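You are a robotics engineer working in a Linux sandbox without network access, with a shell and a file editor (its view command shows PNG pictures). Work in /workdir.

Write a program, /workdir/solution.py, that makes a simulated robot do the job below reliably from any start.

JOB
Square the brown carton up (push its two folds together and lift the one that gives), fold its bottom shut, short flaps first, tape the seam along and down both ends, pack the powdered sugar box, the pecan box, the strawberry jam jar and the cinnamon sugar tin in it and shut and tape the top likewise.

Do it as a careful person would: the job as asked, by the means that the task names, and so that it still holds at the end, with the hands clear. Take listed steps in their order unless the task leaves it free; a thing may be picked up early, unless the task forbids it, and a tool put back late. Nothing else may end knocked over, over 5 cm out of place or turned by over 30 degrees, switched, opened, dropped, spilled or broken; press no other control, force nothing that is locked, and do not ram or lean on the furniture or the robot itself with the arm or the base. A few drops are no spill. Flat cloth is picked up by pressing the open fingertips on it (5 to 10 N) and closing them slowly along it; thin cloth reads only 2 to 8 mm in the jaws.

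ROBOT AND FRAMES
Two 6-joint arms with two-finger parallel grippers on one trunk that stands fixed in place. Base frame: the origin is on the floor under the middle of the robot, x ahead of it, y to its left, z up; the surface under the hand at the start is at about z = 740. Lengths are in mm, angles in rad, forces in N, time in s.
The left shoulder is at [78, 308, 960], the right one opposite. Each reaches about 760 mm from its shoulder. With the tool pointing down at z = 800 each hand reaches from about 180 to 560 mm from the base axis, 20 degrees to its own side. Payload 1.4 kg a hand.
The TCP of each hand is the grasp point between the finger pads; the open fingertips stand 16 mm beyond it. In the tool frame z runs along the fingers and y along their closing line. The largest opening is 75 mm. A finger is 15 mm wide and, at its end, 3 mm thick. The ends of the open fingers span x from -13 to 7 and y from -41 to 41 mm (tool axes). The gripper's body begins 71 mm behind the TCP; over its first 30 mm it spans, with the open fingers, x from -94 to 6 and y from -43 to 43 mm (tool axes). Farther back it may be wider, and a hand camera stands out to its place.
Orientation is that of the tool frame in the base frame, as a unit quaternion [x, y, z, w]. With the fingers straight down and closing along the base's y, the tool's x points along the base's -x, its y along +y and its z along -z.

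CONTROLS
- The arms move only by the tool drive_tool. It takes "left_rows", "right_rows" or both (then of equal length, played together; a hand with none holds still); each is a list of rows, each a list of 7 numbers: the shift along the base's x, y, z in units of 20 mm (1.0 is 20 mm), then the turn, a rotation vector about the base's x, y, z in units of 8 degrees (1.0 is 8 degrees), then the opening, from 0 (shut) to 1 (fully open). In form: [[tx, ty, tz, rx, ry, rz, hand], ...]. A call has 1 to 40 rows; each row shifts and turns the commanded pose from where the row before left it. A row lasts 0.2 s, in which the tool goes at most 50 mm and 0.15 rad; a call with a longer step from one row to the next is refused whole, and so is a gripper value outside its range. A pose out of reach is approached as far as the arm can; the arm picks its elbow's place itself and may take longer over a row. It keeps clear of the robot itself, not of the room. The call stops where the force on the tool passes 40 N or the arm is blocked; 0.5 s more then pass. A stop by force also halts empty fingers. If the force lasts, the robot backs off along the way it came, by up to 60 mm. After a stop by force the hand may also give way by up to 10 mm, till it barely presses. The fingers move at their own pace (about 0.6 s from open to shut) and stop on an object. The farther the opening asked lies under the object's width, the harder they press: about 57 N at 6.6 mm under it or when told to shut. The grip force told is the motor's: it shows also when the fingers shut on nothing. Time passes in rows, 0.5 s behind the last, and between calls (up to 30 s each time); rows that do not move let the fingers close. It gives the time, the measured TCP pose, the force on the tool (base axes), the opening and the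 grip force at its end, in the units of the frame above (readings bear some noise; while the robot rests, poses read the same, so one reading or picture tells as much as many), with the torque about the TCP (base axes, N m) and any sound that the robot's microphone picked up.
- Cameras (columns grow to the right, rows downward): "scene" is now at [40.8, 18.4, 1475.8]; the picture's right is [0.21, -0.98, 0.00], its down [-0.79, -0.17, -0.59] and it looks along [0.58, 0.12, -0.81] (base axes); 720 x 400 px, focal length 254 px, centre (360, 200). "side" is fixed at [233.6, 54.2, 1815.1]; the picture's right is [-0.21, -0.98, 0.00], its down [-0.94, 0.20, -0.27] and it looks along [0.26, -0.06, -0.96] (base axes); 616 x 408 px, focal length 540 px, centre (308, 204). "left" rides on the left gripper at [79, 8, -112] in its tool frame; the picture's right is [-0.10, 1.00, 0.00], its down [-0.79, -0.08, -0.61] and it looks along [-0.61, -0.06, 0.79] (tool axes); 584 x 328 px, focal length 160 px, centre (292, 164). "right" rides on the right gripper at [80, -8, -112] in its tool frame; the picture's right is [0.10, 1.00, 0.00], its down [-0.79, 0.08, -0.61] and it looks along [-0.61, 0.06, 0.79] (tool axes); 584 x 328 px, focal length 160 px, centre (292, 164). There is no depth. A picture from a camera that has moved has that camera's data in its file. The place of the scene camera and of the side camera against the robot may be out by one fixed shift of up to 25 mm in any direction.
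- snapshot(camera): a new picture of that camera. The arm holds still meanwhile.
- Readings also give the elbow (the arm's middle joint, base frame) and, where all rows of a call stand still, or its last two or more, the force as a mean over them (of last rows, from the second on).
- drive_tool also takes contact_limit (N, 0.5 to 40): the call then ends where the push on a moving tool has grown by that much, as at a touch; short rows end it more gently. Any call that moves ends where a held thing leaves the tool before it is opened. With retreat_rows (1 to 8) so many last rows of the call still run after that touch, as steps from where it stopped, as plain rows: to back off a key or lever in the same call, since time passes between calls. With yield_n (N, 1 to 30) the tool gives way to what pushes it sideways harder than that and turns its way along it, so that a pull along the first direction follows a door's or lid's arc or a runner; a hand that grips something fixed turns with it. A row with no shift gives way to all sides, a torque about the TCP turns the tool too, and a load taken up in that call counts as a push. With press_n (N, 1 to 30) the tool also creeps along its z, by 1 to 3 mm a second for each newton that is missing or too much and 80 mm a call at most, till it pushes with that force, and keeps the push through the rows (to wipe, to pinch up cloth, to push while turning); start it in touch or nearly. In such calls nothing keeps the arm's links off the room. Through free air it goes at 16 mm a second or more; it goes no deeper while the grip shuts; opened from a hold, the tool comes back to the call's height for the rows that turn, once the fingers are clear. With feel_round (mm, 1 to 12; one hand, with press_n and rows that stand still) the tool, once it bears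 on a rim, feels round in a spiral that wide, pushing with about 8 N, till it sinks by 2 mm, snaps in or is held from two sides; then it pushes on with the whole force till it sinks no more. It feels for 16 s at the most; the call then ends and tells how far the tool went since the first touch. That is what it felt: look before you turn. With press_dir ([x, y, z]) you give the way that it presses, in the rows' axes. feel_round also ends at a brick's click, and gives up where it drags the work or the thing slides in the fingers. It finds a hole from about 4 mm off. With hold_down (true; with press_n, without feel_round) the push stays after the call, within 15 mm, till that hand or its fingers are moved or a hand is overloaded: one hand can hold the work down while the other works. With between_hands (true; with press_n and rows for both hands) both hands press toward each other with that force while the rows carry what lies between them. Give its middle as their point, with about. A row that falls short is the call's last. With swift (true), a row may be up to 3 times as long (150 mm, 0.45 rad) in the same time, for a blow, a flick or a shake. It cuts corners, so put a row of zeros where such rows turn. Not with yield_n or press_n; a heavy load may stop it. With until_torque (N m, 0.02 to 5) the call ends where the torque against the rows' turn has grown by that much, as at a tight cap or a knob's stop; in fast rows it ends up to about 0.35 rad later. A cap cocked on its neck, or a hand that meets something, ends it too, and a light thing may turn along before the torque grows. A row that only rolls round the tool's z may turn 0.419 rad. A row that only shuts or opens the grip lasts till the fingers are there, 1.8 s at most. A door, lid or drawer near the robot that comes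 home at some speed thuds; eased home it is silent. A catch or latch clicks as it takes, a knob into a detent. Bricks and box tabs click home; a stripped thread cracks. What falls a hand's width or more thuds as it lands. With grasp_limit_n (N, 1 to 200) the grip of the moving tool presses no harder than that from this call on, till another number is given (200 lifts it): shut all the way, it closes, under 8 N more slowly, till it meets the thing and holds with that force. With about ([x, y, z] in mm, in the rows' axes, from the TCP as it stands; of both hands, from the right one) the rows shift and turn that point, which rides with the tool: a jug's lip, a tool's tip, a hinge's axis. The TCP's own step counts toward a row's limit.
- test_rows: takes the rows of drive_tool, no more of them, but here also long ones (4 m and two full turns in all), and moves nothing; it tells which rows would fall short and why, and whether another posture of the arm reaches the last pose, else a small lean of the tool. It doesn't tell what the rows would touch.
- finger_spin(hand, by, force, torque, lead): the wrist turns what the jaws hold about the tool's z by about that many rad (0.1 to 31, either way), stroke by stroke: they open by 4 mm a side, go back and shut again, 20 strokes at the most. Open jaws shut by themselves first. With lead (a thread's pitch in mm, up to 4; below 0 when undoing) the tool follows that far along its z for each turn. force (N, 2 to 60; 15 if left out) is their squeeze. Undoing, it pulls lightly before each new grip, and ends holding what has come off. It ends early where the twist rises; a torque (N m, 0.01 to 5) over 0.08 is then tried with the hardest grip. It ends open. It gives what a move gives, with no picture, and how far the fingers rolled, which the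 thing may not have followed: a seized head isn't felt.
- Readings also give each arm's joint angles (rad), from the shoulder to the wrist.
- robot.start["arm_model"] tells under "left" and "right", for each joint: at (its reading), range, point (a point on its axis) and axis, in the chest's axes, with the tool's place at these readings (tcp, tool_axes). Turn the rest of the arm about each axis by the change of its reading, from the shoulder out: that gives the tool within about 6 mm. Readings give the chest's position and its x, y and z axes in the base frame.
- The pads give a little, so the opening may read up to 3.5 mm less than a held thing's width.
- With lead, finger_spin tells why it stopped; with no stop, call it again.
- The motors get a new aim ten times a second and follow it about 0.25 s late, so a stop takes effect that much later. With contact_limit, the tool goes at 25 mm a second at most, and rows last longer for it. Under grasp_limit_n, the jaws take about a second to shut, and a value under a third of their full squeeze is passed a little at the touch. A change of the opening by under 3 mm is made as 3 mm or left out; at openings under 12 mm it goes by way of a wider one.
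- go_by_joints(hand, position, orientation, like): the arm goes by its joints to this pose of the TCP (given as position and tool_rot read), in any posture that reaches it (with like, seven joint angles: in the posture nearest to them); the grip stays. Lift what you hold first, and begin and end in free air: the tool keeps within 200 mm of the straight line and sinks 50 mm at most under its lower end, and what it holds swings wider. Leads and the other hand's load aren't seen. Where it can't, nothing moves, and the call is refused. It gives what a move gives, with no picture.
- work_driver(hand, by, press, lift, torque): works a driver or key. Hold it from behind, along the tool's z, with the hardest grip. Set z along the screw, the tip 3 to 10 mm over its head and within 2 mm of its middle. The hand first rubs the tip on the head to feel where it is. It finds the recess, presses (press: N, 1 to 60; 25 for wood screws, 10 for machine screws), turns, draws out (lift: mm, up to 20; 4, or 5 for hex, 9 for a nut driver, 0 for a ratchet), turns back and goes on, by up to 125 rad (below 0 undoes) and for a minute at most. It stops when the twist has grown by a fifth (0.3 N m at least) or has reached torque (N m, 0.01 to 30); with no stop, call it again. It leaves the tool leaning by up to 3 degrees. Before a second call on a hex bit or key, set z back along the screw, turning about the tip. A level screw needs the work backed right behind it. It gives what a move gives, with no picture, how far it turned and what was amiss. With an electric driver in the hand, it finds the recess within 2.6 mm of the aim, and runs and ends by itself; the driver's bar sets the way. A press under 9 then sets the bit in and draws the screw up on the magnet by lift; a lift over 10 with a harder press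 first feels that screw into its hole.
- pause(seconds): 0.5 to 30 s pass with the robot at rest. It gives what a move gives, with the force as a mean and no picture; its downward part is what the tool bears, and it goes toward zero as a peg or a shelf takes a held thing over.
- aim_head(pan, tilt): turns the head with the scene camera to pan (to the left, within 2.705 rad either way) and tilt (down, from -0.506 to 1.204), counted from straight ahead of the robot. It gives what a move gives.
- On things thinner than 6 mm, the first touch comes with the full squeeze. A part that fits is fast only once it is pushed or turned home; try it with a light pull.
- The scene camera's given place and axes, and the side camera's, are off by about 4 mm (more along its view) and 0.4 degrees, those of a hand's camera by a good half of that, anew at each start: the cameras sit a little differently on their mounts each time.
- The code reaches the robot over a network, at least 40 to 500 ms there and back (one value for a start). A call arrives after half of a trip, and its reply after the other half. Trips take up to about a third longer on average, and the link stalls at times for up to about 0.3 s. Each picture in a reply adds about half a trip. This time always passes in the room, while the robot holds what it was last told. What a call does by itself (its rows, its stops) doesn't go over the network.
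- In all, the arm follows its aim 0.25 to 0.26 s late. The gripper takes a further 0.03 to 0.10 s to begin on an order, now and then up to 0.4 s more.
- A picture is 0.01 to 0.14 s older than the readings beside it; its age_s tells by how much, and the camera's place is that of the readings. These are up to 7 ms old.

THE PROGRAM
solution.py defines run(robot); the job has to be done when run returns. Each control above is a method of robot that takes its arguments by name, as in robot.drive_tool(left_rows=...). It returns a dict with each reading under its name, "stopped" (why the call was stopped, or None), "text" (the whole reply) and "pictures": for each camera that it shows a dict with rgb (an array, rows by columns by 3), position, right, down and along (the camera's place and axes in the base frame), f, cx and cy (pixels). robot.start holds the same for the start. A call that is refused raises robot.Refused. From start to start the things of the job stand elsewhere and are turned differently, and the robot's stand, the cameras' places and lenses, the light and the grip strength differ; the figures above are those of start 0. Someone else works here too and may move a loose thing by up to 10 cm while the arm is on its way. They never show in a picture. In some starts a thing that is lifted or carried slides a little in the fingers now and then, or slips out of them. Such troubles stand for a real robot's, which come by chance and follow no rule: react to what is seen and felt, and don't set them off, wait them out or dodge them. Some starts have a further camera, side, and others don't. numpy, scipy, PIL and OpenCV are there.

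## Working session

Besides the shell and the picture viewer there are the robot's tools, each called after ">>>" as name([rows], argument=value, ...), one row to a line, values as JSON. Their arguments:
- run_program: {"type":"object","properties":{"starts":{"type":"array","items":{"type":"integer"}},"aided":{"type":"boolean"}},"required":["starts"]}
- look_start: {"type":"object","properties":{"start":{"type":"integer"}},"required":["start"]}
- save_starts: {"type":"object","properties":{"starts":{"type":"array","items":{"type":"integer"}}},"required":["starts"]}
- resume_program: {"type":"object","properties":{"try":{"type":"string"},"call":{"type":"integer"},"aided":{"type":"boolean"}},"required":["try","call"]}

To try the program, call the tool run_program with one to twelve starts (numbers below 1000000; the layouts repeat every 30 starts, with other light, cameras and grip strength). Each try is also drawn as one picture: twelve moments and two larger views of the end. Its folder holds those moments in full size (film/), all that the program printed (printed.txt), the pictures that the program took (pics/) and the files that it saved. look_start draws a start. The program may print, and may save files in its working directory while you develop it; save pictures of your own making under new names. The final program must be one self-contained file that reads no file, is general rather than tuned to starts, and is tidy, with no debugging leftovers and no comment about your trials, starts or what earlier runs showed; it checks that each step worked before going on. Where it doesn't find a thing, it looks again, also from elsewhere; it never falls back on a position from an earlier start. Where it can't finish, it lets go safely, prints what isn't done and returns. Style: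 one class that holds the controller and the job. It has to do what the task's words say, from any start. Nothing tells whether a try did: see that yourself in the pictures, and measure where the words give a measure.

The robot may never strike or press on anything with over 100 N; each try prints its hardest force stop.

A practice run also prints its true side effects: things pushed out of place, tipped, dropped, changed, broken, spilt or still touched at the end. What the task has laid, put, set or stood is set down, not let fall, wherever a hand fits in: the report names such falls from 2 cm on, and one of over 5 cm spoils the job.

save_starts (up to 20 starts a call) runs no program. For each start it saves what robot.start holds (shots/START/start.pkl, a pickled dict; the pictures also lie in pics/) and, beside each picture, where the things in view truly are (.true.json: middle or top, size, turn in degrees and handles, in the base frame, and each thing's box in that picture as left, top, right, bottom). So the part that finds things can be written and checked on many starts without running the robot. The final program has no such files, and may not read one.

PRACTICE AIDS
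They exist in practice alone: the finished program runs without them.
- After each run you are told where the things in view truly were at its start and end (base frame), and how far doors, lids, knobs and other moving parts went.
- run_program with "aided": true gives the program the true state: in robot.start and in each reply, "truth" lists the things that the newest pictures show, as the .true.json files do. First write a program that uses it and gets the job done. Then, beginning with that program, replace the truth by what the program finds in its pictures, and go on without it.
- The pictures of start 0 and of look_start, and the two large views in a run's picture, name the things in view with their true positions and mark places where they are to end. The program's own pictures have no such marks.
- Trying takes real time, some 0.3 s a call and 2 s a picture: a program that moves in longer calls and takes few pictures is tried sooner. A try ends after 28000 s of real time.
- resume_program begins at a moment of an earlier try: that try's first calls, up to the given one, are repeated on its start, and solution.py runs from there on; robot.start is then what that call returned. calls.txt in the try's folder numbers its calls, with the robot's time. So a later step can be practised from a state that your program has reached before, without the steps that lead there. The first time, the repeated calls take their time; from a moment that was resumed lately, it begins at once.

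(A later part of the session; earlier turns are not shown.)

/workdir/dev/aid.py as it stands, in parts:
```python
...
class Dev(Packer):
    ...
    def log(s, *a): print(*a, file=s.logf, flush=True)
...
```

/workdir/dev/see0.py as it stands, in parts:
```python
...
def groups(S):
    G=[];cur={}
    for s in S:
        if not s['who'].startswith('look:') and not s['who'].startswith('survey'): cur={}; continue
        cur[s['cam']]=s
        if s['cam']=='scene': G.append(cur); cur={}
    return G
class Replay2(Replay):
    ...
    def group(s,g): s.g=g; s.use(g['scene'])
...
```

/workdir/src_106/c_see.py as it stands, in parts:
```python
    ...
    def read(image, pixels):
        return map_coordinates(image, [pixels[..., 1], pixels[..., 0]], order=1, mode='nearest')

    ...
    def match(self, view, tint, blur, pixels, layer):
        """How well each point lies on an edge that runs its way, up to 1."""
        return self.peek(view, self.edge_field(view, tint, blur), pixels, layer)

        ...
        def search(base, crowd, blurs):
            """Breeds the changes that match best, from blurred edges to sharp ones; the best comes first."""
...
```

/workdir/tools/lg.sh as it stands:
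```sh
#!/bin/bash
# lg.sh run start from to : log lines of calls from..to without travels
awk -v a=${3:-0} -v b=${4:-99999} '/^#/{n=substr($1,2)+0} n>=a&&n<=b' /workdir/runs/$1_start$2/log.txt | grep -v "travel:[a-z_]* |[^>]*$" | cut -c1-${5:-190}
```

```bash
cd /workdir; cat src/a_head.py | sed -n 1,257p
```

```text
"""Squares a flat carton, folds and tapes its bottom, packs four things, and shuts and tapes its top.

Lengths are in mm, angles in degrees and forces in N, all in the robot's base frame. In the
carton's own frame X runs along its length to the right, Y away from the robot and z up.
"""
import math
from functools import reduce
from itertools import product
from types import SimpleNamespace as Record

import cv2
import numpy as np
from scipy.linalg import block_diag
from scipy.ndimage import map_coordinates
from scipy.spatial.transform import Rotation


class Trouble(Exception):
    """A step has not gone as it should."""


def vec(*parts):
    return np.array(parts, float)


def unit(v):
    return np.asarray(v, float) / np.linalg.norm(v)


def sin(angle):
    return math.sin(math.radians(angle))


def cos(angle):
    return math.cos(math.radians(angle))


def atan2(y, x):
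    return math.degrees(math.atan2(y, x))


def wrap(angle, period=360):
    return (angle + period / 2) % period - period / 2


def rot_x(a):
    return np.array([[1, 0, 0], [0, cos(a), -sin(a)], [0, sin(a), cos(a)]])


def rot_y(a):
    return np.array([[cos(a), 0, sin(a)], [0, 1, 0], [-sin(a), 0, cos(a)]])


def rot_z(a):
    return np.array([[cos(a), -sin(a), 0], [sin(a), cos(a), 0], [0, 0, 1]])


def turn_of(rot):
    """The rotation vector of a matrix, in degrees."""
    return np.degrees(Rotation.from_matrix(rot).as_rotvec())


def turned(turn):
    """The matrix of a rotation vector in degrees."""
    return Rotation.from_rotvec(np.radians(turn)).as_matrix()


def frame(z, x):
    """Axes with the given z, and x as near to the given one as can be."""
    z = unit(z)
    x = unit(x - z * (x @ z))
    return np.column_stack([x, np.cross(z, x), z])


def tool(heading, tilt, camera):
    """Fingers down, the camera toward one heading, then the tips swung by tilt toward another."""
    return rot_z(heading) @ rot_y(-tilt) @ rot_z(camera - heading) @ np.diag([1., -1, -1])


def way(point=None, rot=None, at=(0, 0, 0), grip=None, force=None):
    """A waypoint: the tool's own point `at` comes to `point` and pushes there with `force`.

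    What is left out stays as it was.
    """
    return Record(point=point, rot=rot, at=vec(*at), grip=grip, force=force)


def changed(record, **changes):
    return Record(**{**vars(record), **changes})


def moved(w, shift=0, **changes):
    return changed(w, **{'point': w.point + shift, **changes})


def block(origin, rot, low, high):
    """A solid box as (middle, axes, half sizes)."""
    low, high = vec(*low), vec(*high)
    return origin + rot @ (low + high) / 2, rot, np.abs(high - low) / 2


def edge_points(middle, axes, half):
    """Points along the edges of a box."""
    grid = np.array(list(product(*(np.linspace(-h, h, math.ceil(h / 9) + 1) for h in half))))
    return middle + grid[(np.abs(grid) >= half - 1e-6).sum(1) >= 2] @ axes.T


def box_plates(middle, axes, half):
    """The faces of a box. A plate is its middle, two half sides, and whether it is round and whether printed."""
    sides = axes.T * half[:, None]
    return np.array([(middle + sign * sides[k], sides[k - 1], sides[k - 2], ZERO)
                     for k in range(3) for sign in (1, -1)])


def disc_plates(middle, radius, printed=False):
    """A level disc."""
    return np.array([(middle, (radius, 0, 0), (0, radius, 0), (1, printed, 0))], float)


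def can_plates(foot, radius, height):
    """The faces of an upright cylinder."""
    side = np.array([((radius * .99, 0, height / 2), (0, radius * .197, 0), (0, 0, height / 2), ZERO)])
    return np.vstack([disc_plates(foot, radius), disc_plates(foot + UP * height, radius),
                      *(placed(side, foot, rot_z(angle)) for angle in np.arange(0, 360, 22.5))])


def placed(plates, origin, axes):
    """Plates that are given in a frame with this origin and these axes."""
    result = plates.copy()
    result[:, :3] = plates[:, :3] @ axes.T
    result[:, 0] += origin
    return result


def shifted(plates, pivot, move):
    """Plates turned about a pivot and shifted; the move is a shift and a rotation vector."""
    rot = turned(move[3:])
    return placed(plates, pivot - rot @ pivot + move[:3], rot)


def tube_plates(middle, axes, shear, upper, lower, flat):
    """The carton's outer faces: four walls round the z of the axes, the flaps, and a flat one's slits."""
    x, y, z = axes.T
    slant, right, corner = x * cos(shear) + y * sin(shear), x * sin(shear) - y * cos(shear), CARD * sin(shear)
    walls = dict(left=(-100 * x, -right, slant, 70, 54.5), right=(100 * x, right, slant, 70, 54.5),
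                 near=(-70 * slant, -y, x, 100, 56.5), far=(70 * slant, y, x, 100, 56.5))
    plates = [(middle + place + out * CARD, side * (half + corner), z * high, ZERO)
              for place, out, side, half, high in walls.values()]
    for sign, flaps in ((1, upper), (-1, lower)):
        for name, (place, out, side, half, high) in walls.items():
            reach = (sign * z * cos(flaps[name]) - out * sin(flaps[name])) * (high + 14.5) / 2
            plates.append((middle + place + out * CARD + sign * z * high + reach, side * half, reach, ZERO))
        if flat:
            plates.append((middle - 100 * x + 70 * slant + y * (CARD + .3) + sign * z * 91, x * 2, z * 35, (0, 1, 0)))
    return np.array(plates)


def first_hit(plates, origin, rays):
    """How far along each ray the nearest plate lies, and which one it is."""
    sides = np.stack([plates[:, 1], plates[:, 2], np.cross(plates[:, 1], plates[:, 2])], 2)
    dual = np.linalg.inv(sides)
    start, run = dual @ (origin - plates[:, 0])[:, :, None], dual @ rays.T
    far = -start[:, 2] / (run[:, 2] + 1e-15)
    a, b = (np.abs(start[:, k] + far * run[:, k]) for k in (0, 1))
    inside = np.where(plates[:, 3, :1] > 0, np.hypot(a, b), np.maximum(a, b)) <= 1
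    far = np.where(inside & (far > 12), far, 1e6)
    return far.min(0), far.argmin(0)


UP, ZERO, LEVEL = vec(0, 0, 1), vec(0, 0, 0), np.eye(3)
TABLE = 740.
HANDS = ('left', 'right')

# The arms: joint ranges, joint stiffness (N m/rad), the tool's axes at the wrist, the fingertips.
LOW, HIGH = vec(-148, -88, 2, -88, -88, -118), vec(148, 118, 168, 88, 88, 118)
LOWEST_AIM = LOW + vec(1, 1, 16, .5, .5, .5)
STIFFNESS = vec(80, 80, 80, 10, 10, 10)
FARTHEST_LEAD = 100.
FLANGE = rot_y(90)
TIP = vec(-3, 0, 16)
OPEN = 75.

# The carton between its creases, its card, its flaps' creases above the table, its shear when flat.
LENGTH, WIDTH, FLAP, CARD = 204., 144., 71.5, 3.8
HINGE_INVERTED, HINGE_UPRIGHT = 178.5, 109.
FLAT = 2
SIDES = ('left', 'right', 'near', 'far')
STRAIGHT, SHUT = dict.fromkeys(SIDES, 0), dict.fromkeys(SIDES, 90)

# From this angle on, a long flap is pressed down from above rather than taken in the fingers.
LEANING = 42

# The tape gun as it lies, x along its handle toward the roller: its parts and the roller's middle.
GUN_PARTS = (((-153, -28, 16), (-20, -6, 42)), ((-21, -46, 0), (87, 62, 58)),
             ((87, -63, 0), (154, -22, 58)))
ROLLER = vec(143, -52, 29)

# Its red handle and core, and the tool's pose on the handle for taping and for just moving it.
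GUN_RED = np.vstack([box_plates(*block(ZERO, LEVEL, (-153, -28, 14), (-27, -7, 44))),
                     disc_plates(vec(33, 8, 54), 37.5)])
TAPING_HOLD = way(vec(-50, -17, 29), rot_y(-22) @ frame(-UP, vec(1, 0, 0)))
MOVING_HOLDS = [way(vec(-68, -17, 29), tool(0, tilt, camera))
                for tilt, camera in ((42, 180), (28, 180), (12, 180), (12, 0), (-15, 0))]

# Blends of log red, green and blue in which things stand out from whatever is round them.
TINTS = dict(card=(-.4, -.4, -.2), blue=(-.6, 0, .6), green=(-.6, 1, -.4), red=(1, -1, 0), white=(-.5, -.2, .7),
             tape=(.7, 0, -.7))
BROWN, ANY_COLOUR = 'card tape', 'card tape red'

# Things by name: size, the radius of a round one's label, the tints of its face and edges, the turns to search.
THINGS = {'powdered sugar box': ((50, 80, 36), 0, 'blue', ANY_COLOUR, 180),
          'pecan box': ((48, 76, 32), 0, 'green', ANY_COLOUR, 180),
          'strawberry jam jar': ((50, 50, 44), 19, 'white', ANY_COLOUR, 0),
          'cinnamon sugar tin': ((55, 55, 40), 22.5, 'red', ANY_COLOUR, 0),
          'tray': ((202, 202, 10), 0, 'white', 'white', 90),
          'tape gun': ((307, 125, 58), 0, 'red', 'red', 360)}

# The head's pan and tilt (rad) for the work, and for looking elsewhere.
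GLANCES = ((-.25, .95), (.25, 1.1), (-.6, .8))

# Where the right hand looks for the tape gun.
LOOKOUT = way(vec(400, -540, 960), tool(-20, 15, 160))

# Edges: how many directions are told apart, the slope of a faint one, and the grey level lost in grain.
DIRECTIONS, FAINT, DARK = 12, .012, 50

# How far off the scene camera's pose and the joints' zeros may be, and a hand besides that.
SCENE_DOUBT, JOINT_DOUBT = (15, 15, 15, .4, .4, .4), (.8, .8, 1.2, 2, 2, 3.5)
HAND_DOUBT = vec(3, 3, 3, .9, .9, .9)


class Packer:
    """The controller of both arms, the cameras' measurements and the job."""

    def __init__(self, robot):
        self.robot = robot
        self.reply = robot.start
        self.arm = {}
        for hand, side in zip(HANDS, (1, -1)):
            arm = self.arm[hand] = Record(
                side=side, base=vec(*self.reply['chest position']) + vec(60, 300 * side, 0),
                grip=min(OPEN, self.reply[hand + '_grip_width']), at=ZERO, bias=ZERO, offset=np.zeros(6),
                weight=None, cargo=[], outline=[], trim=np.zeros(6))
            self.take_over(hand)
        self.scene_error = np.zeros(6)
        self.doubt = np.diag(np.square(SCENE_DOUBT + JOINT_DOUBT * 2))
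        *self.things, self.tray, self.gun = (
            Record(name=name, size=vec(*size), disc=disc, tint=tint, edges=edges, period=period, foot=None, yaw=0,
                   held=None, done=False, grasp=None, relay=None)
            for name, (size, disc, tint, edges, period) in THINGS.items())
        for thing, end in zip(self.things, (-1, 1, -1, 1)):
            thing.end = end
        self.gun.home = self.gun.rest = self.gun.hold = None
        self.edge = self.carton = self.spot = None
        self.shapes, self.views, self.folded = {}, {}, []
        self.calibrated = self.gun.seen = False
        self.sealed = self.attempt = self.lost = self.veer = 0
```

```bash
cd /workdir; tools/lg.sh 106 40 202 545 200 | grep -v "bring_to_spot\|take_gun\|set_gun\|look_at\|let_go" | cut -c1-200 | head -120
```

```text
  #219 look s59 l76 r64 l(-133,-40,153)d(-1,2,-5) r(130,-8,148)d(3,-7,-3) err(9,-1,0,-1) 
  #224 look s59 err(9,-1,0,-1) 
  #226 look s58 err(9,0,0,-1) 
  #228 look s56 err(9,0,0,-2) 
  #232 look s57 r73 r(201,47,152)d(1,0,-1) err(9,0,0,-2) 
   tape scene {} .......#####
   tape scene {'end': -1} ...
   tape right {'end': 1} ...
  #244 hold (-2,-3,-1) (1,-2,-2)
  #251 look s54 l65 r(150,-5,-16)d(5,-5,3) l(-147,-1,152)d(0,0,-1) R(139,-6,-10) err(9,0,0,-2) 
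#253 roll_end:4 l(-112,2,155) e(-1,2,-1) F(2,0,-1) w0 r(124,-2,-18) e(2,-2,1) F(0,1,-1) w22 R(115,-4,-11) | c 431,-217,126 yaw -60 th 92 
  #254 look s54 r(126,-1,-17)d(0,1,0) R(116,-2,-11) err(7,1,0,1) 
#255 roll_end:5 l(-109,0,150) e(-5,0,-6) F(2,0,-1) w0 r(127,-1,-16) e(12,-1,2) F(-1,2,-3) w22 R(114,-2,-9) | c 433,-218,126 yaw -61 th 92 
#256 roll_end:6 l(-107,0,153) e(-3,0,-3) F(7,0,0) w0 r(117,-2,-16) e(2,-3,2) F(-7,2,-3) w22 R(115,-4,-12) | c 437,-217,126 yaw -64 th 92   >>heard: rip
  #257 look s56 r(120,-1,-14)d(3,-2,2) R(115,-4,-12) err(6,1,0,1) 
#258 roll_end:8 r(125,0,-35) e(10,-2,-1) F(-7,2,-4) w22 R(115,0,-33) | c 439,-217,126 yaw -66 th 92   >>heard: rip
  #259 look s58 r(122,0,-36)d(-1,-1,-1) R(115,0,-33) err(7,1,0,1) 
#260 roll_end:11 r(124,0,-51) e(9,-1,-1) F(-7,1,-2) w22 R(113,1,-46) | c 443,-217,128 yaw -68 th 92   >>heard: rip
#261 roll_end:12 l(-117,-3,155) e(2,-3,-2) F(-4,0,2) w0 r(135,0,-41) e(1,-1,1) F(0,1,-1) w22 R(115,1,-36) | c 447,-219,126 yaw -68 th 92 
#262 roll_end:14 l(-163,-2,157) e(1,-2,0) F(-2,0,1) w0 r(127,-1,65) e(2,-2,5) F(-1,3,-4) w22 R(111,-1,69) | c 447,-219,126 yaw -68 th 92   >>heard: snap
  #263 look s58 R(110,-4,69) err(10,1,0,-2) 
   tape scene {} #
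  #264 hold (-2,-3,-2) (1,-2,-2)
  #267 look s59 r(80,5,34)d(-4,5,0) R(73,0,41) err(9,1,0,-2) 
#269 roll_seam:6 r(82,-10,1) e(-2,-13,-10) F(0,1,-6) w22 R(74,-12,10) | c 447,-219,126 yaw -68 th 92   >>heard: rip
  #270 look s60 r(83,-8,2)d(0,2,1) R(74,-12,10) err(8,1,0,-1) 
#271 roll_seam:9 r(25,-5,1) e(-9,-14,-10) F(-1,2,-8) w22 R(15,-8,10) | c 447,-219,126 yaw -68 th 92   >>heard: rip, rip
  #272 look s58 r(24,-5,1)d(0,0,0) R(15,-8,10) err(10,1,0,-2) 
#273 roll_seam:10 r(-24,-3,0) e(-9,-16,-11) F(-1,2,-8) w22 R(-34,-7,10) | c 447,-219,126 yaw -68 th 92   >>heard: rip, rip
#274 roll_seam:11 r(125,8,61) e(0,-1,1) F(0,1,-2) w22 R(115,2,67) | c 447,-219,126 yaw -68 th 92   >>heard: snap
  #275 look s56 R(115,2,67) err(9,1,0,-2) 
   tape scene {} ##
== tape the bottom 1 (call 282)
  #291 look s54 l70 r60 l(-130,-43,157)d(1,-1,-3) r(134,-8,146)d(4,-5,-1) err(9,1,0,-1) 
  #296 look s54 err(10,0,0,-2) 
  #297 look s53 err(10,0,0,-2) 
  #299 look s54 err(10,0,0,-2) 
  #303 look s56 r73 r(199,48,151)d(0,2,-4) err(10,0,0,-2) 
   tape scene {} ...#########
   tape scene {'end': -1} ...
   tape right {'end': 1} ###
  #312 look s53 l71 r63 l(-35,104,159)d(6,6,0) r(1,-104,156)d(0,-4,4) err(9,1,0,-1) 
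  #317 look s53 err(0,8,0,1) 
  #319 look s60 err(0,8,0,0) 
  #322 look s55 err(-1,9,0,1) 
  #330 look s53 l70 r63 l(136,36,156)d(6,-4,-1) r(-137,0,153)d(-5,-1,4) err(1,-9,0,0) 
  #335 look s51 err(-5,0,1,1) 
  #337 look s51 err(-7,0,1,1) 
  #340 look s53 err(-8,-1,0,-1) 
  #353 hold (-2,-3,-1) (1,-3,-2)
  #357 look s57 l66 r(151,-2,-15)d(4,-3,2) l(-149,-5,155)d(-5,-6,-1) R(137,-6,-7) err(8,2,0,0) 
#359 roll_end:4 l(-113,3,155) e(-2,3,-2) F(3,0,-2) w0 r(128,-1,-14) e(6,-1,4) F(-1,1,-2) w22 R(114,-4,-5) | c 434,-220,126 yaw -63 th 92 
  #360 look s52 r(130,0,-14)d(0,0,0) R(114,-4,-5) err(6,1,0,1) 
#361 roll_end:5 l(-110,3,151) e(-6,3,-6) F(4,0,-2) w0 r(128,0,-14) e(13,0,4) F(-1,2,-3) w22 R(114,-3,-5) | c 433,-219,126 yaw -63 th 92 
#362 roll_end:6 l(-107,2,154) e(-3,3,-3) F(10,0,-2) w0 r(120,0,-13) e(5,0,5) F(-7,2,-4) w22 R(113,-1,-5) | c 438,-217,126 yaw -66 th 92   >>heard: rip
  #363 look s55 r(123,0,-12)d(2,-2,1) R(113,-1,-5) err(6,1,0,1) 
#364 roll_end:8 r(12,-19,1) e(-103,-20,35) F(-1,0,-4) w22 R(-16,-24,11) | c 446,-233,126 yaw -67 th 92   >>heard: rip, snap, rip
  #365 look s56 r(-2,-20,1)d(0,1,1) R(-16,-24,11) err(3,2,0,4) 
!! TROUBLE the roller has slipped off the end wall
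== find the carton again 0 (call 377)
  #378 look s63 err(8,2,0,-1) n=84/90 f=91/90
== tape the bottom 2 (call 378)
  #385 look s56 l69 r57 l(-129,-43,155)d(0,-1,-2) r(133,-3,150)d(2,-4,-1) err(8,2,0,-1) 
  #390 look s55 err(9,1,0,-2) 
  #391 look s55 err(9,1,0,-2) 
  #393 look s55 err(8,1,0,-2) 
  #397 look s55 r71 r(198,49,151)d(-1,1,-2) err(8,1,0,-1) 
   tape scene {} #########..#
   tape scene {'end': -1} ###
   tape right {'end': 1} #..
  #410 hold (0,-3,-1) (1,-3,-2)
  #417 look s54 l69 r(146,1,-12)d(4,-1,4) l(-145,0,156)d(-1,1,-1) R(134,-2,-5) err(9,1,0,-2) 
#419 roll_end:4 l(-112,2,154) e(-1,2,-2) F(0,0,0) w0 r(126,-1,-12) e(4,-1,5) F(-1,1,-2) w22 R(114,-3,-4) | c 433,-224,126 yaw -61 th 92 
  #420 look s51 r(128,-2,-12)d(0,-1,0) R(114,-3,-4) err(6,1,0,1) 
#421 roll_end:5 l(-110,0,148) e(-6,0,-9) F(1,0,0) w0 r(128,2,-11) e(13,1,6) F(-1,2,-3) w22 R(112,3,-3) | c 434,-225,126 yaw -62 th 92 
#422 roll_end:6 l(-107,-3,152) e(-3,-3,-5) F(9,0,-1) w0 r(118,4,-9) e(3,2,7) F(-8,1,-4) w22 R(112,1,-2) | c 435,-224,126 yaw -62 th 92   >>heard: rip
  #423 look s51 r(121,2,-6)d(4,-1,3) R(112,1,-2) err(6,1,0,1) 
#424 roll_end:8 r(-15,-26,4) e(-130,-26,38) F(0,0,-2) w22 R(-48,-30,12) | c 446,-240,126 yaw -63 th 92   >>heard: rip, snap
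  #425 look s51 r(-34,-30,3)d(-2,1,-1) R(-48,-30,12) err(4,2,0,2) 
!! TROUBLE the roller has slipped off the end wall
== find the carton again 1 (call 436)
  #437 look s60 err(8,1,0,-2) n=84/90 f=90/90
== tape the bottom 3 (call 437)
  #446 look s51 l71 r61 l(-131,-44,155)d(0,-2,-3) r(127,-8,145)d(1,-3,-1) err(8,2,0,0) 
  #451 look s55 err(9,1,1,-2) 
  #453 look s53 err(9,1,0,-2) 
  #455 look s54 err(8,1,0,-1) 
  #459 look s54 r71 r(196,49,156)d(-2,1,-2) err(8,1,0,-1) 
   tape scene {} #########..#
   tape scene {'end': -1} ###
   tape right {'end': 1} #..
  #472 hold (1,-4,-1) (1,-3,-2)
  #479 look s53 l66 r(145,-4,-15)d(6,-2,4) l(-145,-3,156)d(-1,-2,0) R(132,-7,-8) err(8,1,0,-1) 
#481 roll_end:4 l(-112,1,155) e(-1,1,-2) F(1,0,0) w0 r(127,-1,-9) e(5,-1,6) F(-1,2,-4) w22 R(112,-3,-1) | c 425,-219,126 yaw -62 th 92 
  #482 look s51 r(128,0,-10)d(0,1,0) R(112,-3,-1) err(6,1,0,1) 
#483 roll_end:5 l(-109,-1,148) e(-5,-1,-8) F(0,0,1) w0 r(128,1,-8) e(13,1,7) F(-1,3,-5) w22 R(111,-2,0) | c 426,-219,126 yaw -63 th 92 
#484 roll_end:6 l(-106,-2,153) e(-2,-2,-4) F(10,0,0) w0 r(115,1,-5) e(0,1,10) F(-10,2,-5) w22 R(111,0,2) | c 428,-220,126 yaw -63 th 92   >>heard: rip
  #485 look s51 r(117,-1,-2)d(4,-3,2) R(111,0,2) err(5,1,0,1) 
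#486 roll_end:8 r(121,12,-3) e(6,10,31) F(-10,4,-10) w22 R(111,9,1) | c 432,-219,126 yaw -63 th 92 fT=3
  #487 look s53 r(119,8,-3)d(0,1,0) R(111,9,1) err(6,1,0,1) 
#488 roll_end:11 r(123,0,-48) e(8,5,5) F(-10,1,-4) w22 R(115,4,-46) | c 434,-221,131 yaw -65 th 92 up[4,-100,0]   >>heard: rip
#489 roll_end:12 l(-117,-3,156) e(2,-3,-1) F(-4,0,3) w0 r(135,-9,-39) e(0,-3,3) F(-1,2,-2) w22 R(113,-4,-34) | c 433,-219,126 yaw -66 th 92 
#490 roll_end:14 l(-162,-3,157) e(2,-3,0) F(-4,0,2) w0 r(125,-9,68) e(0,-4,8) F(-1,3,-5) w22 R(105,-7,73) | c 433,-219,126 yaw -66 th 92   >>heard: snap
  #491 look s59 R(104,-9,73) err(7,2,0,-1) 
   tape scene {} #
  #493 hold (1,-4,-1) (0,-4,-3)
  #498 look s58 r(90,-3,36)d(2,-1,1) R(76,-6,47) err(8,2,0,-2) 
#499 roll_seam:6 r(85,-14,-2) e(1,-19,-13) F(-1,3,-11) w22 R(70,-17,12) | c 433,-219,126 yaw -66 th 92 
  #500 look s57 r(86,-12,-1)d(1,1,1) R(70,-17,12) err(8,2,0,-1) 
!! TROUBLE the roller has slipped off the carton
== find the carton again 2 (call 511)
  #512 look s62 err(8,2,0,-1) n=84/90 f=90/90
== tape the bottom 4 (call 512)
  #515 look s57 r69 r(197,51,162)d(-2,2,-1) err(8,2,0,-1) 
   tape scene {} #########..#
   tape scene {'end': -1} ###
   tape right {'end': 1} ###
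  #516 look s57 err(8,2,0,-1) 
   tape scene {} #
  #527 hold (-2,-3,-1) (1,-2,-2)
```

```bash
cd /workdir; ls runs | awk -F_ '{print $1}' | sort -u | tail -22 | tr '\n' ' '; cat > /tmp/st.py <<'E'
import re,glob,sys
import numpy as np
rows=[];seam=[]
for f in sorted(glob.glob('/workdir/runs/*/log.txt')):
    n=f.split('/')[-2]
    try: k=int(n.split('_')[0])
    except: continue
    if k<90: continue
    L=open(f).read().split('\n')
    for i,l in enumerate(L):
        m=re.match(r'#\d+ (roll_end:6|roll_end:4|roll_seam:6) ',l)
        if m and i+1<len(L):
            g=re.search(r'look .*r\((-?\d+),(-?\d+),(-?\d+)\)d\((-?\d+),(-?\d+),(-?\d+)\).*R\((-?\d+),(-?\d+),(-?\d+)\) err\((-?\d+),(-?\d+)',L[i+1])
            if g: rows.append((n,m.group(1),*map(int,g.groups())))
import collections
for key in ('roll_end:4','roll_end:6','roll_seam:6'):
    A=np.array([r[2:] for r in rows if r[1]==key],float)
    print(key,len(A))
    dx=A[:,0]-A[:,6];dz=A[:,2]-A[:,8]
    print(' estX',np.percentile(A[:,0],[2,10,50,90,98]),'trueX',np.percentile(A[:,6],[2,10,50,90,98]))
    print(' estZ',np.percentile(A[:,2],[2,10,50,90,98]),'trueZ',np.percentile(A[:,8],[2,10,50,90,98]))
    print(' dx',np.percentile(dx,[2,10,50,90,98]),'dz',np.percentile(dz,[2,10,50,90,98]))
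    ok=(abs(dx)<25)&(abs(dz)<25)
    if key=='roll_seam:6':
        ok&=A[:,8]>6
        p=np.polyfit(A[ok,2],dx[ok],1);print(' dx~estZ',p,np.std(dx[ok]-np.polyval(p,A[ok,2])),np.std(dx[ok]))
    else:
        p=np.polyfit(A[ok,0]-115,dz[ok],1);print(' dz~estX',p,np.std(dz[ok]-np.polyval(p,A[ok,0]-115)),np.std(dz[ok]))
    p=np.polyfit(dx[ok],dz[ok],1);print(' dz~dx',p,np.std(dz[ok]-np.polyval(p,dx[ok])))
E
python3 /tmp/st.py
```

```text
085 086 087 088 089 090 091 092 093 094 095 096 097 098 099 100 101 102 103 104 105 106 roll_end:4 136
 estX [117.7 120.  123.  125.  127.3] trueX [113.  114.  116.  121.5 124.3]
 estZ [-21.  -20.  -16.  -11.5 -10. ] trueZ [-20.  -17.5 -13.  -10.   -5. ]
 dx [-1.   1.   5.   9.  13.3] dz [-7.3 -5.  -2.   0.   1.3]
 dz~estX [-0.38512075  0.56204447] 1.9915410023502764 2.199205581638838
 dz~dx [-0.46983735  0.12929792] 1.5119294147052393
roll_end:6 136
 estX [108.7 111.  115.  118.  120. ] trueX [113. 113. 114. 115. 116.]
 estZ [-19.3 -18.  -15.  -10.   -6. ] trueZ [-21. -19. -14. -10.  -5.]
 dx [-6.3 -3.   0.   4.   6. ] dz [-4. -3.  0.  2.  3.]
 dz~estX [-0.54909389 -0.29673902] 1.465567748114143 2.1668607401326065
 dz~dx [-0.52174607  0.08887723] 1.4539511196378048
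roll_seam:6 227
 estX [ 79.  82.  93.  98. 104.] trueX [ 70.    75.    86.    92.   114.48]
 estZ [-24.48   2.     5.     8.    10.  ] trueZ [-37.48   9.    10.    11.    12.  ]
 dx [-12.48   2.     7.    10.    14.48] dz [-10.44  -7.    -4.     0.    14.  ]
 dx~estZ [-0.81962917 11.36421136] 2.4455346654279104 3.0478086543366905
 dz~dx [-0.53835891 -0.92124621] 1.7750799801981998
```

```bash
cd /workdir; tools/lg.sh 106 42 660 715 220 | cut -c1-220; grep -n "^67[0-9]\|^66[5-9]" runs/106_start42/calls.txt | cut -c1-200
```

```text
#661 pick:5 l(-244,190,59) e(3,2,4) F(0,0,-5) w75 tin(-248,183,24) h4,40 | c 419,-246,58 yaw -59 th 88 
  #665 look_at cinna l72/49 d(1,-2,5) (6,-2,0)
#666 pick:10 l(-241,188,34) e(3,1,1) F(0,0,-6) w75 tin(-248,183,24) h4,40 | c 419,-246,58 yaw -59 th 88 
#670 pick:12 l(-224,194,50) e(20,7,17) F(-1,0,-10) w31 tin(-256,189,24) h4,40 | c 419,-246,58 yaw -59 th 88 
!! TROUBLE the fingers have missed the cinnamon sugar tin
#671 withdraw:11 l(-209,200,62) e(15,6,13) F(0,0,-9) w51 tin(-257,188,24) h4,40 | c 419,-246,58 yaw -59 th 88 
#672 let_go:withdraw l(-218,196,98) e(16,8,-65) F(1,0,1) w51 tin(-257,188,24) h4,40 | c 419,-246,58 yaw -59 th 88   >>left hand out of reach, approached as far as the arm can: row 8 (row 8: joint 4 at its end (1 is at th
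== find the carton again 1 (call 673)
  #674 look s62 err(7,4,0,0) n=3/0 f=-1/-1
== pack the things 7 (call 674)
   chosen cinnamon sugar tin (462,71,744) left (368,-18,740) of 1
#677 pick:5 l(-251,197,113) e(3,-2,20) F(0,1,-12) w75 tin(-256,195,24) h4,40 | c 419,-246,58 yaw -59 th 88 
  #680 look_at cinna l69/51 d(-1,4,-16) (6,3,0)
#681 pick:5 l(-258,202,67) e(-2,0,12) F(1,0,-3) w75 tin(-256,195,24) h4,40 | c 419,-246,58 yaw -59 th 88 
  #685 look_at cinna l71/49 d(-2,0,-10) (8,2,0)
#686 pick:10 l(-255,201,48) e(-1,-1,15) F(0,0,-2) w75 tin(-256,195,24) h4,40 | c 419,-246,58 yaw -59 th 88 
#690 pick:12 l(-237,212,63) e(16,9,30) F(-1,0,-11) w27 tin(-256,195,24) h4,40 | c 419,-246,58 yaw -59 th 88 
!! TROUBLE the fingers have missed the cinnamon sugar tin
#691 withdraw:11 l(-231,216,87) e(6,4,24) F(1,0,-10) w47 tin(-256,195,24) h4,40 | c 419,-246,58 yaw -59 th 88 
#692 let_go:withdraw l(-225,220,148) e(28,17,-40) F(1,0,2) w47 tin(-256,195,24) h4,40 | c 419,-246,58 yaw -59 th 88   >>left hand out of reach, approached as far as the arm can: row 9 (row 9: joint 4 at its end (1 is at 
== find the carton again 2 (call 693)
  #694 look s63 err(7,4,0,0) n=3/0 f=-1/-1
== pack the things 8 (call 694)
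   chosen cinnamon sugar tin (461,70,744) left (368,-18,740) of 1
#697 pick:5 l(-254,194,105) e(1,-4,12) F(0,1,1) w75 tin(-256,194,24) h4,40 | c 419,-246,58 yaw -59 th 88 
  #699 look_at cinna l65/53 d(2,0,-8) (6,4,0)
#700 pick:5 l(-264,199,58) e(-7,-2,3) F(1,0,4) w75 tin(-256,194,24) h4,40 | c 419,-246,58 yaw -59 th 88 
  #703 look_at cinna l71/52 d(6,-4,-2) (7,2,0)
#704 pick:10 l(-260,199,36) e(-5,-3,3) F(1,0,4) w75 tin(-256,194,24) h4,40 | c 419,-246,58 yaw -59 th 88 
#708 pick:12 l(-249,205,35) e(5,3,2) F(0,0,-3) w54 tin(-257,195,24) h4,40 | c 419,-246,58 yaw -59 th 88 
#709 pick:17 l(-256,202,101) e(-1,1,8) F(0,0,1) w54 tin(-263,191,88) h68,41 | c 419,-246,58 yaw -59 th 88 
#711 relay:4 l(-230,70,58) e(-2,-2,15) F(0,0,1) w54 tin(-238,58,49) h29,40 | c 419,-246,58 yaw -59 th 88 
#715 relay:6 l(-231,72,35) e(-3,0,9) F(0,0,1) w54 tin(-241,59,26) h6,41 | c 419,-246,58 yaw -59 th 88 
665:665 1538.9 s snapshot
666:666 1541.5 s drive_tool
667:667 1543.1 s drive_tool
668:668 1544.8 s drive_tool
669:669 1546.3 s drive_tool
670:670 1549.1 s drive_tool
671:671 1551.1 s drive_tool
672:672 1553.9 s drive_tool
673:673 1558.2 s drive_tool
674:674 1558.8 s snapshot
675:675 1560.0 s snapshot
676:676 1564.8 s drive_tool
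677:677 1566.2 s drive_tool
678:678 1567.9 s drive_tool
679:679 1569.5 s drive_tool
```

```bash
cd /workdir; sed -n '/def measure/,$p' src/c_see.py; cat dev/aid.py | head -120
```

```text
    def measure(self, views, build, start, spread, tint, least=.5):
        """Fits a shape to several pictures, and learns from them how far off the cameras and hands are.

        A Kalman filter's state holds the shape's values, the scene camera's error, each arm's joint
        offsets and each hand's passing error. Where a fit is poor, that arm's offsets are doubted anew.
        The more a fit would move a camera, the better it has to be.
        """
        def fit_within(doubt):
            prior = link @ doubt @ link.T + np.eye(n + 6) * 1e-6
            fit = self.fit(view, lambda v: shifted(build(v[:n]), view.pivot, -v[n:]), link @ state, prior, tint)
            needed = least + .004 * max(0, np.linalg.norm(fit.values[n:-3]) - 12)
            return changed(fit, prior=prior, whole=doubt, good=fit.share > needed and fit.points > 14)

        n, hands = len(start), [view.name for view in views if view.name in HANDS]
        state, fits = np.concatenate([start, np.zeros(30)]), {}
        doubt = block_diag(np.diag(np.square(spread)), self.doubt * bool(hands), np.diag(np.tile(HAND_DOUBT, 2) ** 2))
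        for view in views:
            link, anew = self.link(view, n), np.zeros(n + 30)
            anew[n + 6:n + 18] = np.square(JOINT_DOUBT * 2) * np.repeat([view.name == hand for hand in HANDS], 6)
            fit = fit_within(doubt + np.diag(anew) / 200)
            if fit.share < .56 and anew.any():
                other = fit_within(doubt + np.diag(anew) * 1.5)
                fit = other if other.score > fit.score + 6 and other.points > 30 else fit
            fits[view.name], view.share = fit, fit.share * fit.good
            if fit.good:
                rot = turned(fit.values[-3:])
                view.place = view.pivot + rot @ (view.place - view.pivot) + fit.values[n:-3]
                view.axes = rot @ view.axes
                gain = fit.whole @ link.T @ np.linalg.inv(fit.prior)
                state = state + gain @ (fit.values - link @ state)
                doubt = fit.whole - gain @ (fit.prior - fit.doubt) @ gain.T
        if hands:
            self.doubt = doubt[n:n + 18, n:n + 18]
            self.scene_error = self.scene_error + state[n:n + 6]
            for k, arm in enumerate(self.arm.values()):
                offset = state[n + 6 + 6 * k:n + 12 + 6 * k]
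                arm.offset, arm.q = arm.offset + offset, arm.q + offset
                arm.bias = arm.bias + state[n + 18 + 6 * k:n + 21 + 6 * k]
        return state[:n], fits


# ======================= practice harness (never part of the final program)
import pickle, glob, sys, time, os, json
np.set_printoptions(precision=0, suppress=True, linewidth=200)
CFG = dict(stop=None, pics=True, vision=False)
NAMES = {'powdered sugar box': 'sugar', 'pecan box': 'pecan', 'strawberry jam jar': 'jar', 'cinnamon sugar tin': 'tin'}
def true_carton(T, th0=2.):
    """R, O (front wall centre), theta, flap angles by true name"""
    th = th0
    for k, f in (('left wall', lambda v: v), ('right wall', lambda v: v), ('back wall', lambda v: 180 - v)):
        if k in T: th = f(T[k]['now']); break
    u = vec(cos(th), 0, sin(th)); n = vec(-sin(th), 0, cos(th))
    W = {'front': vec(0, 0, 0), 'left': vec(-100, 0, 1.9) + 70 * u + 1.9 * n, 'right': vec(100, 0, 1.9) + 70 * u - 1.9 * n, 'back': vec(0, 0, 3.8) + 140 * u}
    M = []; Q = []
    if 'carton' in T and T['carton']['size'][2] < 10: M.append(vec(0, 0, 0)); Q.append(T['carton']['centre'])
    for w, c in W.items():
        if w + ' wall' in T: M.append(c); Q.append(T[w + ' wall']['centre'])
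        for e, s in (('bottom', -1), ('top', 1)):
            t = T.get(f'{w} {e} flap')
            if t: M.append(c + vec(0, s * (55.6 if w in ('front', 'back') else 51.8), 0)); Q.append(t['pivot'])
    if len(M) < 3: return None
    M = np.array(M); Q = np.array(Q, float)
    if np.linalg.svd(M - M.mean(0))[1][1] < 20: return None
    R = Rotation.align_vectors(Q - Q.mean(0), M - M.mean(0))[0].as_matrix(); O = Q.mean(0) - R @ M.mean(0)
    return dict(R=R, O=O, th=th, c=O + R @ (vec(0, 0, 1.9) + 70 * u), W={w: O + R @ c for w, c in W.items()}, fl={k[:-5]: t['now'] for k, t in T.items() if 'flap' in k})
def as_record(t, old=None):
    R, th = t['R'], t['th']
    if abs(R[2, 1]) > .7:
        X = R[:, 0] * np.sign(R[:, 0] @ rot_z(old.yaw if old is not None else -80)[:, 0]); yaw = atan2(X[1], X[0]); C = rot_z(yaw); end = 'top' if R[2, 1] > 0 else 'bottom'
        loc = {w: C.T @ (p - t['c']) for w, p in t['W'].items()}
        who = dict(left=min(loc, key=lambda w: loc[w][0]), right=max(loc, key=lambda w: loc[w][0]), near=min(loc, key=lambda w: loc[w][1]), far=max(loc, key=lambda w: loc[w][1]))
        d = loc[who['far']] - loc[who['near']]
        fl = {k: t['fl'].get(f'{w} {end}', old.flaps[k] if old is not None and old.hinge else 0) for k, w in who.items()}
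        return Record(foot=vec(*t['c'][:2], TABLE), yaw=yaw, shear=atan2(d[1], d[0]), hinge=HINGE_INVERTED if t['c'][2] > 835 else HINGE_UPRIGHT, flaps=fl)
    X = R[:, 0] * np.sign(-R[1, 0]); low = min(('front', 'back'), key=lambda w: t['W'][w][2])
    return Record(foot=vec(*t['W'][low][:2], TABLE), yaw=atan2(X[1], X[0]), shear=th, hinge=0, flaps={})
class Dev(Packer):
    def __init__(s, robot):
        super().__init__(robot); s.n = 0; s.th = 2.; s.t0 = time.time(); s.current = ''; s.tried = {}; s.c0 = time.process_time()
        if robot.start['t'] > 0:
            for f in sorted(glob.glob('/workdir/runs/*/marks.json'), reverse=True):
                hit = [m for m in json.load(open(f)) if -.01 < robot.start['t'] - m[0] < 31 and np.abs(vec(*m[1], *m[2]) - vec(*robot.start['left_position'], *robot.start['right_position'])).max() < 3]
                if hit: s.__dict__.update(pickle.load(open(f[:-10] + f'state{hit[-1][3]}.pkl', 'rb'))); break
            else: raise SystemExit(f'no state {robot.start["t"]} {robot.start["left_position"]} {robot.start["right_position"]}')
        s.logf = open('log.txt', 'w'); s.marks = []; s.shots = []; s.truths = robot.start.get('truth') or []; s.out = []
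        if CFG.get('fresh', True): s.tried = {}
    def log(s, *a): print(*a, file=s.logf, flush=True)
    def truth(s): return {t['name'].replace('brown carton ', '').replace('brown ', ''): t for t in s.truths}
    def state(s):
        t = true_carton(s.truth(), s.th)
        if not t: return ''
        s.th = t['th']; r = as_record(t); R = t['R']; tilt = max(min(abs(R[2, i]), np.sqrt(max(0, 1 - R[2, i] ** 2))) for i in range(3))
        fl = ' '.join(f"{k[0]}{k.split()[1][0].upper()}={v:.0f}" for k, v in sorted(t['fl'].items(), key=lambda x: x[0].split()[::-1]) if abs(v) > 2.5 and not (abs(v - 90) < 1.5 and (s.sealed and 'bottom' in k or s.carton and s.carton.taped)))
        return f"| c {t['c'][0]:.0f},{t['c'][1]:.0f},{t['c'][2] - 740:.0f} yaw {r.yaw:.0f} th {r.shear:.0f} " + (f"up {np.round(R[2] * 100).astype(int).tolist()} ".replace(' ', '') + ' ' if tilt > .03 else '') + fl
    def felt(s, h):
        a = s.arm[h]; q = s.joints(h); qc = s.solve(h, *a.command)[0] + a.offset; f, sag = s.lag(h, q, np.radians(a.push) * STIFFNESS)
        tau = STIFFNESS * np.radians(qc - q - a.trim - a.slack * f - sag)
        if a.weight: tau = tau - s.torques(h, q, UP * a.weight[0], a.weight[1])
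        J = np.array([s.torques(h, q, e, a.at) for e in LEVEL]); W = 1 / (STIFFNESS * np.radians(f))
        return np.linalg.lstsq((J * W).T, tau * W, rcond=None)[0]
    def true_roller(s):
        g = s.truth().get('red tape gun'); t = true_carton(s.truth(), s.th)
        if not (g and s.gun.held and t): return ''
        G = s.gun_in_hand(s.gun.hold)[1]; u = unit(vec(*g['handles'][0]) - g['centre']); u0 = unit(vec(-94, -17, 0))
        G = Rotation.align_vectors([u, G[:, 2]], [u0, UP], [10, 1])[0].as_matrix(); c = as_record(t, s.carton)
        return 'R' + I(rot_z(c.yaw).T @ (g['centre'] + G @ (ROLLER - vec(0, 0, 29)) - c.foot) - UP * (c.hinge + 6)) + ' '
    def rel(s, h): return I(rot_z(s.carton.yaw).T @ (s.where(h) - s.carton.foot) - UP * (s.carton.hinge + 6) * (s.gun.held == h)) if s.carton else I(s.where(h))
    def call(s, control, **kw):
        r = super().call(control, **kw); s.n += 1
        if r.get('truth') is not None: s.truths = r['truth']
        f = sys._getframe(1)
        while f.f_code.co_name in ('play', 'go', 'step', 'call', 'picture', 'between', 'roll', 'look', '<listcomp>'): f = f.f_back
        who = f.f_code.co_name + (':' + f.f_back.f_code.co_name if f.f_code.co_name in ('travel', 'settle', 'park', 'line_up', 'let_go') else f':{f.f_lineno - f.f_code.co_firstlineno}')
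        if control == 'snapshot':
            s.shots.append(dict(n=s.n, cam=kw['camera'], who=who, step=s.current, truth=s.truth(), pic={k: v for k, v in r['pictures'][kw['camera']].items() if k != 'rgb'}, head=s.reply.get('head pan, tilt'),
                                state=pickle.dumps({k: getattr(s, k) for k in ('arm', 'carton', 'gun', 'things', 'tray', 'scene_error', 'doubt', 'sealed', 'edge', 'spot')}), reply={k: v for k, v in s.reply.items() if k not in ('pictures', 'truth', 'text', 'arm_model')}))
        if control == 'drive_tool':
            C = rot_z(s.carton.yaw) if s.carton else LEVEL; o = ''
            for h in HANDS:
                if h + '_rows' in kw and not who.startswith('travel') or r['stopped']: o += f"{h[0]}{s.rel(h)} e{I(C.T @ (s.where(h) - s.aim(h).point))} F{I(C.T @ s.felt(h))} w{s.width(h):.0f} "
            if o: o += s.true_roller()
            for k, v in NAMES.items():
                t = s.truth().get(k)
                if t and k == getattr(s, 'packing', '') and 'pack' in s.current: o += f"{v}{I(C.T @ (vec(*t['centre']) - s.carton.foot))} h{t['foot_top_z'][0] - 740:.0f},{t['foot_top_z'][1] - t['foot_top_z'][0]:.0f} "
            extra = [l[:170] for l in r['text'].split('\n') if not l.startswith(('t:', 'left_', 'right_', 'chest', 'head', 'left joints', 'right joints', 'stop'))] + ([r['stopped'][:110]] if r['stopped'] else [])
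            if not who.startswith(('settle', 'line_up', 'travel')) or extra or who.startswith('travel') and CFG.get('travels'): s.log(f"#{s.n} {who} {o}{s.state()}", *[' >>' + e for e in extra if e])
        return r
    def measure(s, *a, **k):
        v, s.fits = super().measure(*a, **k); return v, s.fits
    def look(s, *hands, **k):
        before = {h: s.where(h) for h in hands}; out = super().look(*hands, **k); s.nl = 0; c = s.carton; t = true_carton(s.truth(), s.th); C = rot_z(c.yaw)
        o = f'  #{s.n} look ' + ' '.join(f'{n[0]}{100 * f.share:.0f}' for n, f in s.fits.items()) + ' ' + ''.join(f'{h[0]}{s.rel(h)}d{I(C.T @ (s.where(h) - before[h]))} ' for h in hands) + s.true_roller()
        if t:
            r = as_record(t, c); o += f'err{I([*(C.T @ (c.foot - r.foot))[:2], wrap(c.yaw - r.yaw, 180), c.shear - r.shear])} ' + ('WRONG SHAPE ' if r.hinge != c.hinge else '')
            if c.hinge and r.hinge: o += ' '.join(f'{n[0]}={c.flaps[n]:.0f}/{r.flaps[n]:.0f}' for n in SIDES if abs(c.flaps[n] - r.flaps[n]) > 7 or n in k.get('flaps', ()))
        else: o += f'c{I([*c.foot[:2], c.yaw, c.shear, c.hinge])} {I(c.flaps.values())}'
        s.log(o); return out
    def thing_err(s, thing):
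        t = s.truth().get(thing.name.replace('tape', 'red tape'))
        return t and thing.foot is not None and [*(thing.foot[:2] - t['centre'][:2]), wrap(thing.yaw - t['yaw'], thing.period or .01)]
    def find(s, view, thing, *a):
        ok = super().find(view, thing, *a); e = s.thing_err(thing)
        if view.name != 'scene' or not ok or e and np.linalg.norm(e[:2]) > 18: s.log(f'  #{s.n} find {view.name[0]} {thing.name[:5]} {ok}', I(e) if e else '')
        return ok
    def look_at(s, thing, hand):
        b = s.where(hand)
        s.fits = {hand: Record(share=0, points=0)}
        try: d = super().look_at(thing, hand)
        finally: e = s.thing_err(thing); s.log(f'  #{s.n} look_at {thing.name[:5]} {hand[0]}{100 * s.fits[hand].share:.0f}/{s.fits[hand].points} d{I(s.where(hand) - b)}', I(e) if e else '')
        return d
    def calibrate(s):
        super().calibrate(); s.log('   scene', I(s.scene_error[:3]), 'offsets', *[s.arm[h].offset.round(1).tolist() for h in HANDS])
    def check_hold(s):
        a = super().check_hold(); s.log(f'  #{s.n} hold', I(s.gun.hold.point - TAPING_HOLD.point), I(turn_of(s.gun.hold.rot @ TAPING_HOLD.rot.T))); return a
    def tape_shows(s, *a, **k):
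        t = super().tape_shows(*a, **k); s.log('   tape', a[0], k, ''.join('.#'[int(x)] for x in t)); return t
    def mark(s):
        st = {k: v for k, v in s.__dict__.items() if k not in ('robot', 'reply', 'logf', 'marks', 'shots', 'truths', 'shapes', 't0', 'c0', 'out', 'views', 'fits')}
        pickle.dump(st, open(f'state{s.n}.pkl', 'wb')); r = s.reply
```

```bash
cd /workdir; grep -n "out of reach\|TROUBLE" runs/106_start42/log.txt | cut -c1-260; tools/lg.sh 106 42 640 662 200 | cut -c1-200; tools/lg.sh 106 31 670 700 200 | cut -c1-220
```

```text
316:!! TROUBLE the powdered sugar box has been moved
399:!! TROUBLE the fingers have missed the cinnamon sugar tin
401:#672 let_go:withdraw l(-218,196,98) e(16,8,-65) F(1,0,1) w51 tin(-257,188,24) h4,40 | c 419,-246,58 yaw -59 th 88   >>left hand out of reach, approached as far as the arm can: row 8 (row 8: joint 4 at its end (1 is at the shoulder); short by 11.0 mm and 0.
412:!! TROUBLE the fingers have missed the cinnamon sugar tin
414:#692 let_go:withdraw l(-225,220,148) e(28,17,-40) F(1,0,2) w47 tin(-256,195,24) h4,40 | c 419,-246,58 yaw -59 th 88   >>left hand out of reach, approached as far as the arm can: row 9 (row 9: joint 4 at its end (1 is at the shoulder); short by 12.0 mm and 
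#642 stow:4 r(-51,-1,190) e(-2,-1,0) F(1,-1,2) w48 jar(-59,-4,185) h158,54 | c 423,-243,58 yaw -59 th 88 
  #648 look s61 r44 r(-48,1,192)d(0,0,0) err(7,4,0,0) 
#649 stow:7 r(-52,-25,85) e(-3,0,0) F(2,0,4) w48 jar(-63,-27,78) h56,45 | c 423,-243,58 yaw -59 th 88 
#650 stow:9 r(-51,-24,52) e(-2,1,1) F(1,0,3) w48 jar(-61,-26,45) h23,45 | c 423,-243,58 yaw -59 th 88 
#651 stow:17 r(-50,-23,51) e(-1,1,0) F(1,0,4) w61 jar(-61,-27,30) h8,45 | c 419,-246,58 yaw -59 th 88 bT=-4
#652 stow:18 r(-52,-1,216) e(-3,-1,1) F(1,-1,3) w61 jar(-61,-27,30) h8,45 | c 419,-246,58 yaw -59 th 88 
== pack the things 6 (call 652)
   chosen cinnamon sugar tin (462,60,744) left (368,-18,740) of 1
#656 pick:5 l(-241,184,93) e(5,-3,0) F(-1,1,-6) w75 tin(-248,183,24) h4,40 | c 419,-246,58 yaw -59 th 88 
  #660 look_at cinna l70/52 d(-3,7,3) (6,1,0)
#661 pick:5 l(-244,190,59) e(3,2,4) F(0,0,-5) w75 tin(-248,183,24) h4,40 | c 419,-246,58 yaw -59 th 88 
  #665 look_at cinna l72/49 d(1,-2,5) (6,-2,0)
#670 pick:10 l(-293,468,30) e(1,1,5) F(1,1,-2) w72 sugar(-285,455,22) h4,36 | c 409,-213,58 yaw -59 th 88 
#674 pick:12 l(-293,467,25) e(0,0,0) F(0,0,0) w37 sugar(-281,458,22) h4,36 | c 409,-213,58 yaw -59 th 88 
#675 pick:17 l(-291,474,99) e(2,7,14) F(1,1,-3) w8 sugar(-278,460,22) h4,36 | c 409,-213,58 yaw -59 th 88 
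!! TROUBLE the left hand has lost what it held
#676 withdraw:11 l(-291,475,106) e(1,1,7) F(1,2,-2) w28 sugar(-278,460,22) h4,36 | c 409,-213,58 yaw -59 th 88 
#677 let_go:withdraw l(-311,440,209) e(1,0,1) F(1,1,-2) w28 sugar(-278,460,22) h4,36 | c 409,-213,58 yaw -59 th 88 
== find the carton again 4 (call 678)
  #679 look s58 err(8,9,0,-1) n=-1/-0 f=1/-1
== pack the things 11 (call 679)
  #680 find s powde True (18,7,-1)
   chosen powdered sugar box (692,266,740) left (360,-4,740) of 1
#682 pick:5 l(-266,485,91) e(8,5,6) F(-1,-1,0) w72 sugar(-278,460,22) h4,36 | c 409,-213,58 yaw -59 th 88 
  #686 look_at powde l80/28 d(-11,7,-4) (0,18,-1)
#687 pick:5 l(-292,468,48) e(1,-1,1) F(0,1,-2) w72 sugar(-278,460,22) h4,36 | c 409,-213,58 yaw -59 th 88 
  #689 look_at powde l69/46 d(0,3,-1) (2,15,0)
#690 pick:10 l(-290,471,28) e(1,1,3) F(0,1,-1) w72 sugar(-278,460,22) h4,36 | c 409,-213,58 yaw -59 th 88 
#692 pick:12 l(-291,472,25) e(0,2,0) F(0,-1,0) w44 sugar(-277,461,23) h4,38 | c 409,-213,58 yaw -59 th 88 
#693 pick:17 l(-289,475,98) e(2,5,13) F(1,1,-3) w16 sugar(-278,460,22) h4,36 | c 409,-213,58 yaw -59 th 88 
!! TROUBLE the left hand has lost what it held
#695 let_go:withdraw l(-120,92,171) e(100,33,-9) F(-4,-1,3) w0 sugar(-278,460,22) h4,36 | c 409,-213,58 yaw -59 th 88 
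== find the carton again 5 (call 696)
  #697 look s59 err(8,9,0,-1) n=-2/-0 f=1/-1
== pack the things 12 (call 697)
  #698 find s powde False (-318,-264,0)
  #700 find s powde True (-438,-413,28)
   chosen powdered sugar box (236,-154,740) right None of 1
```

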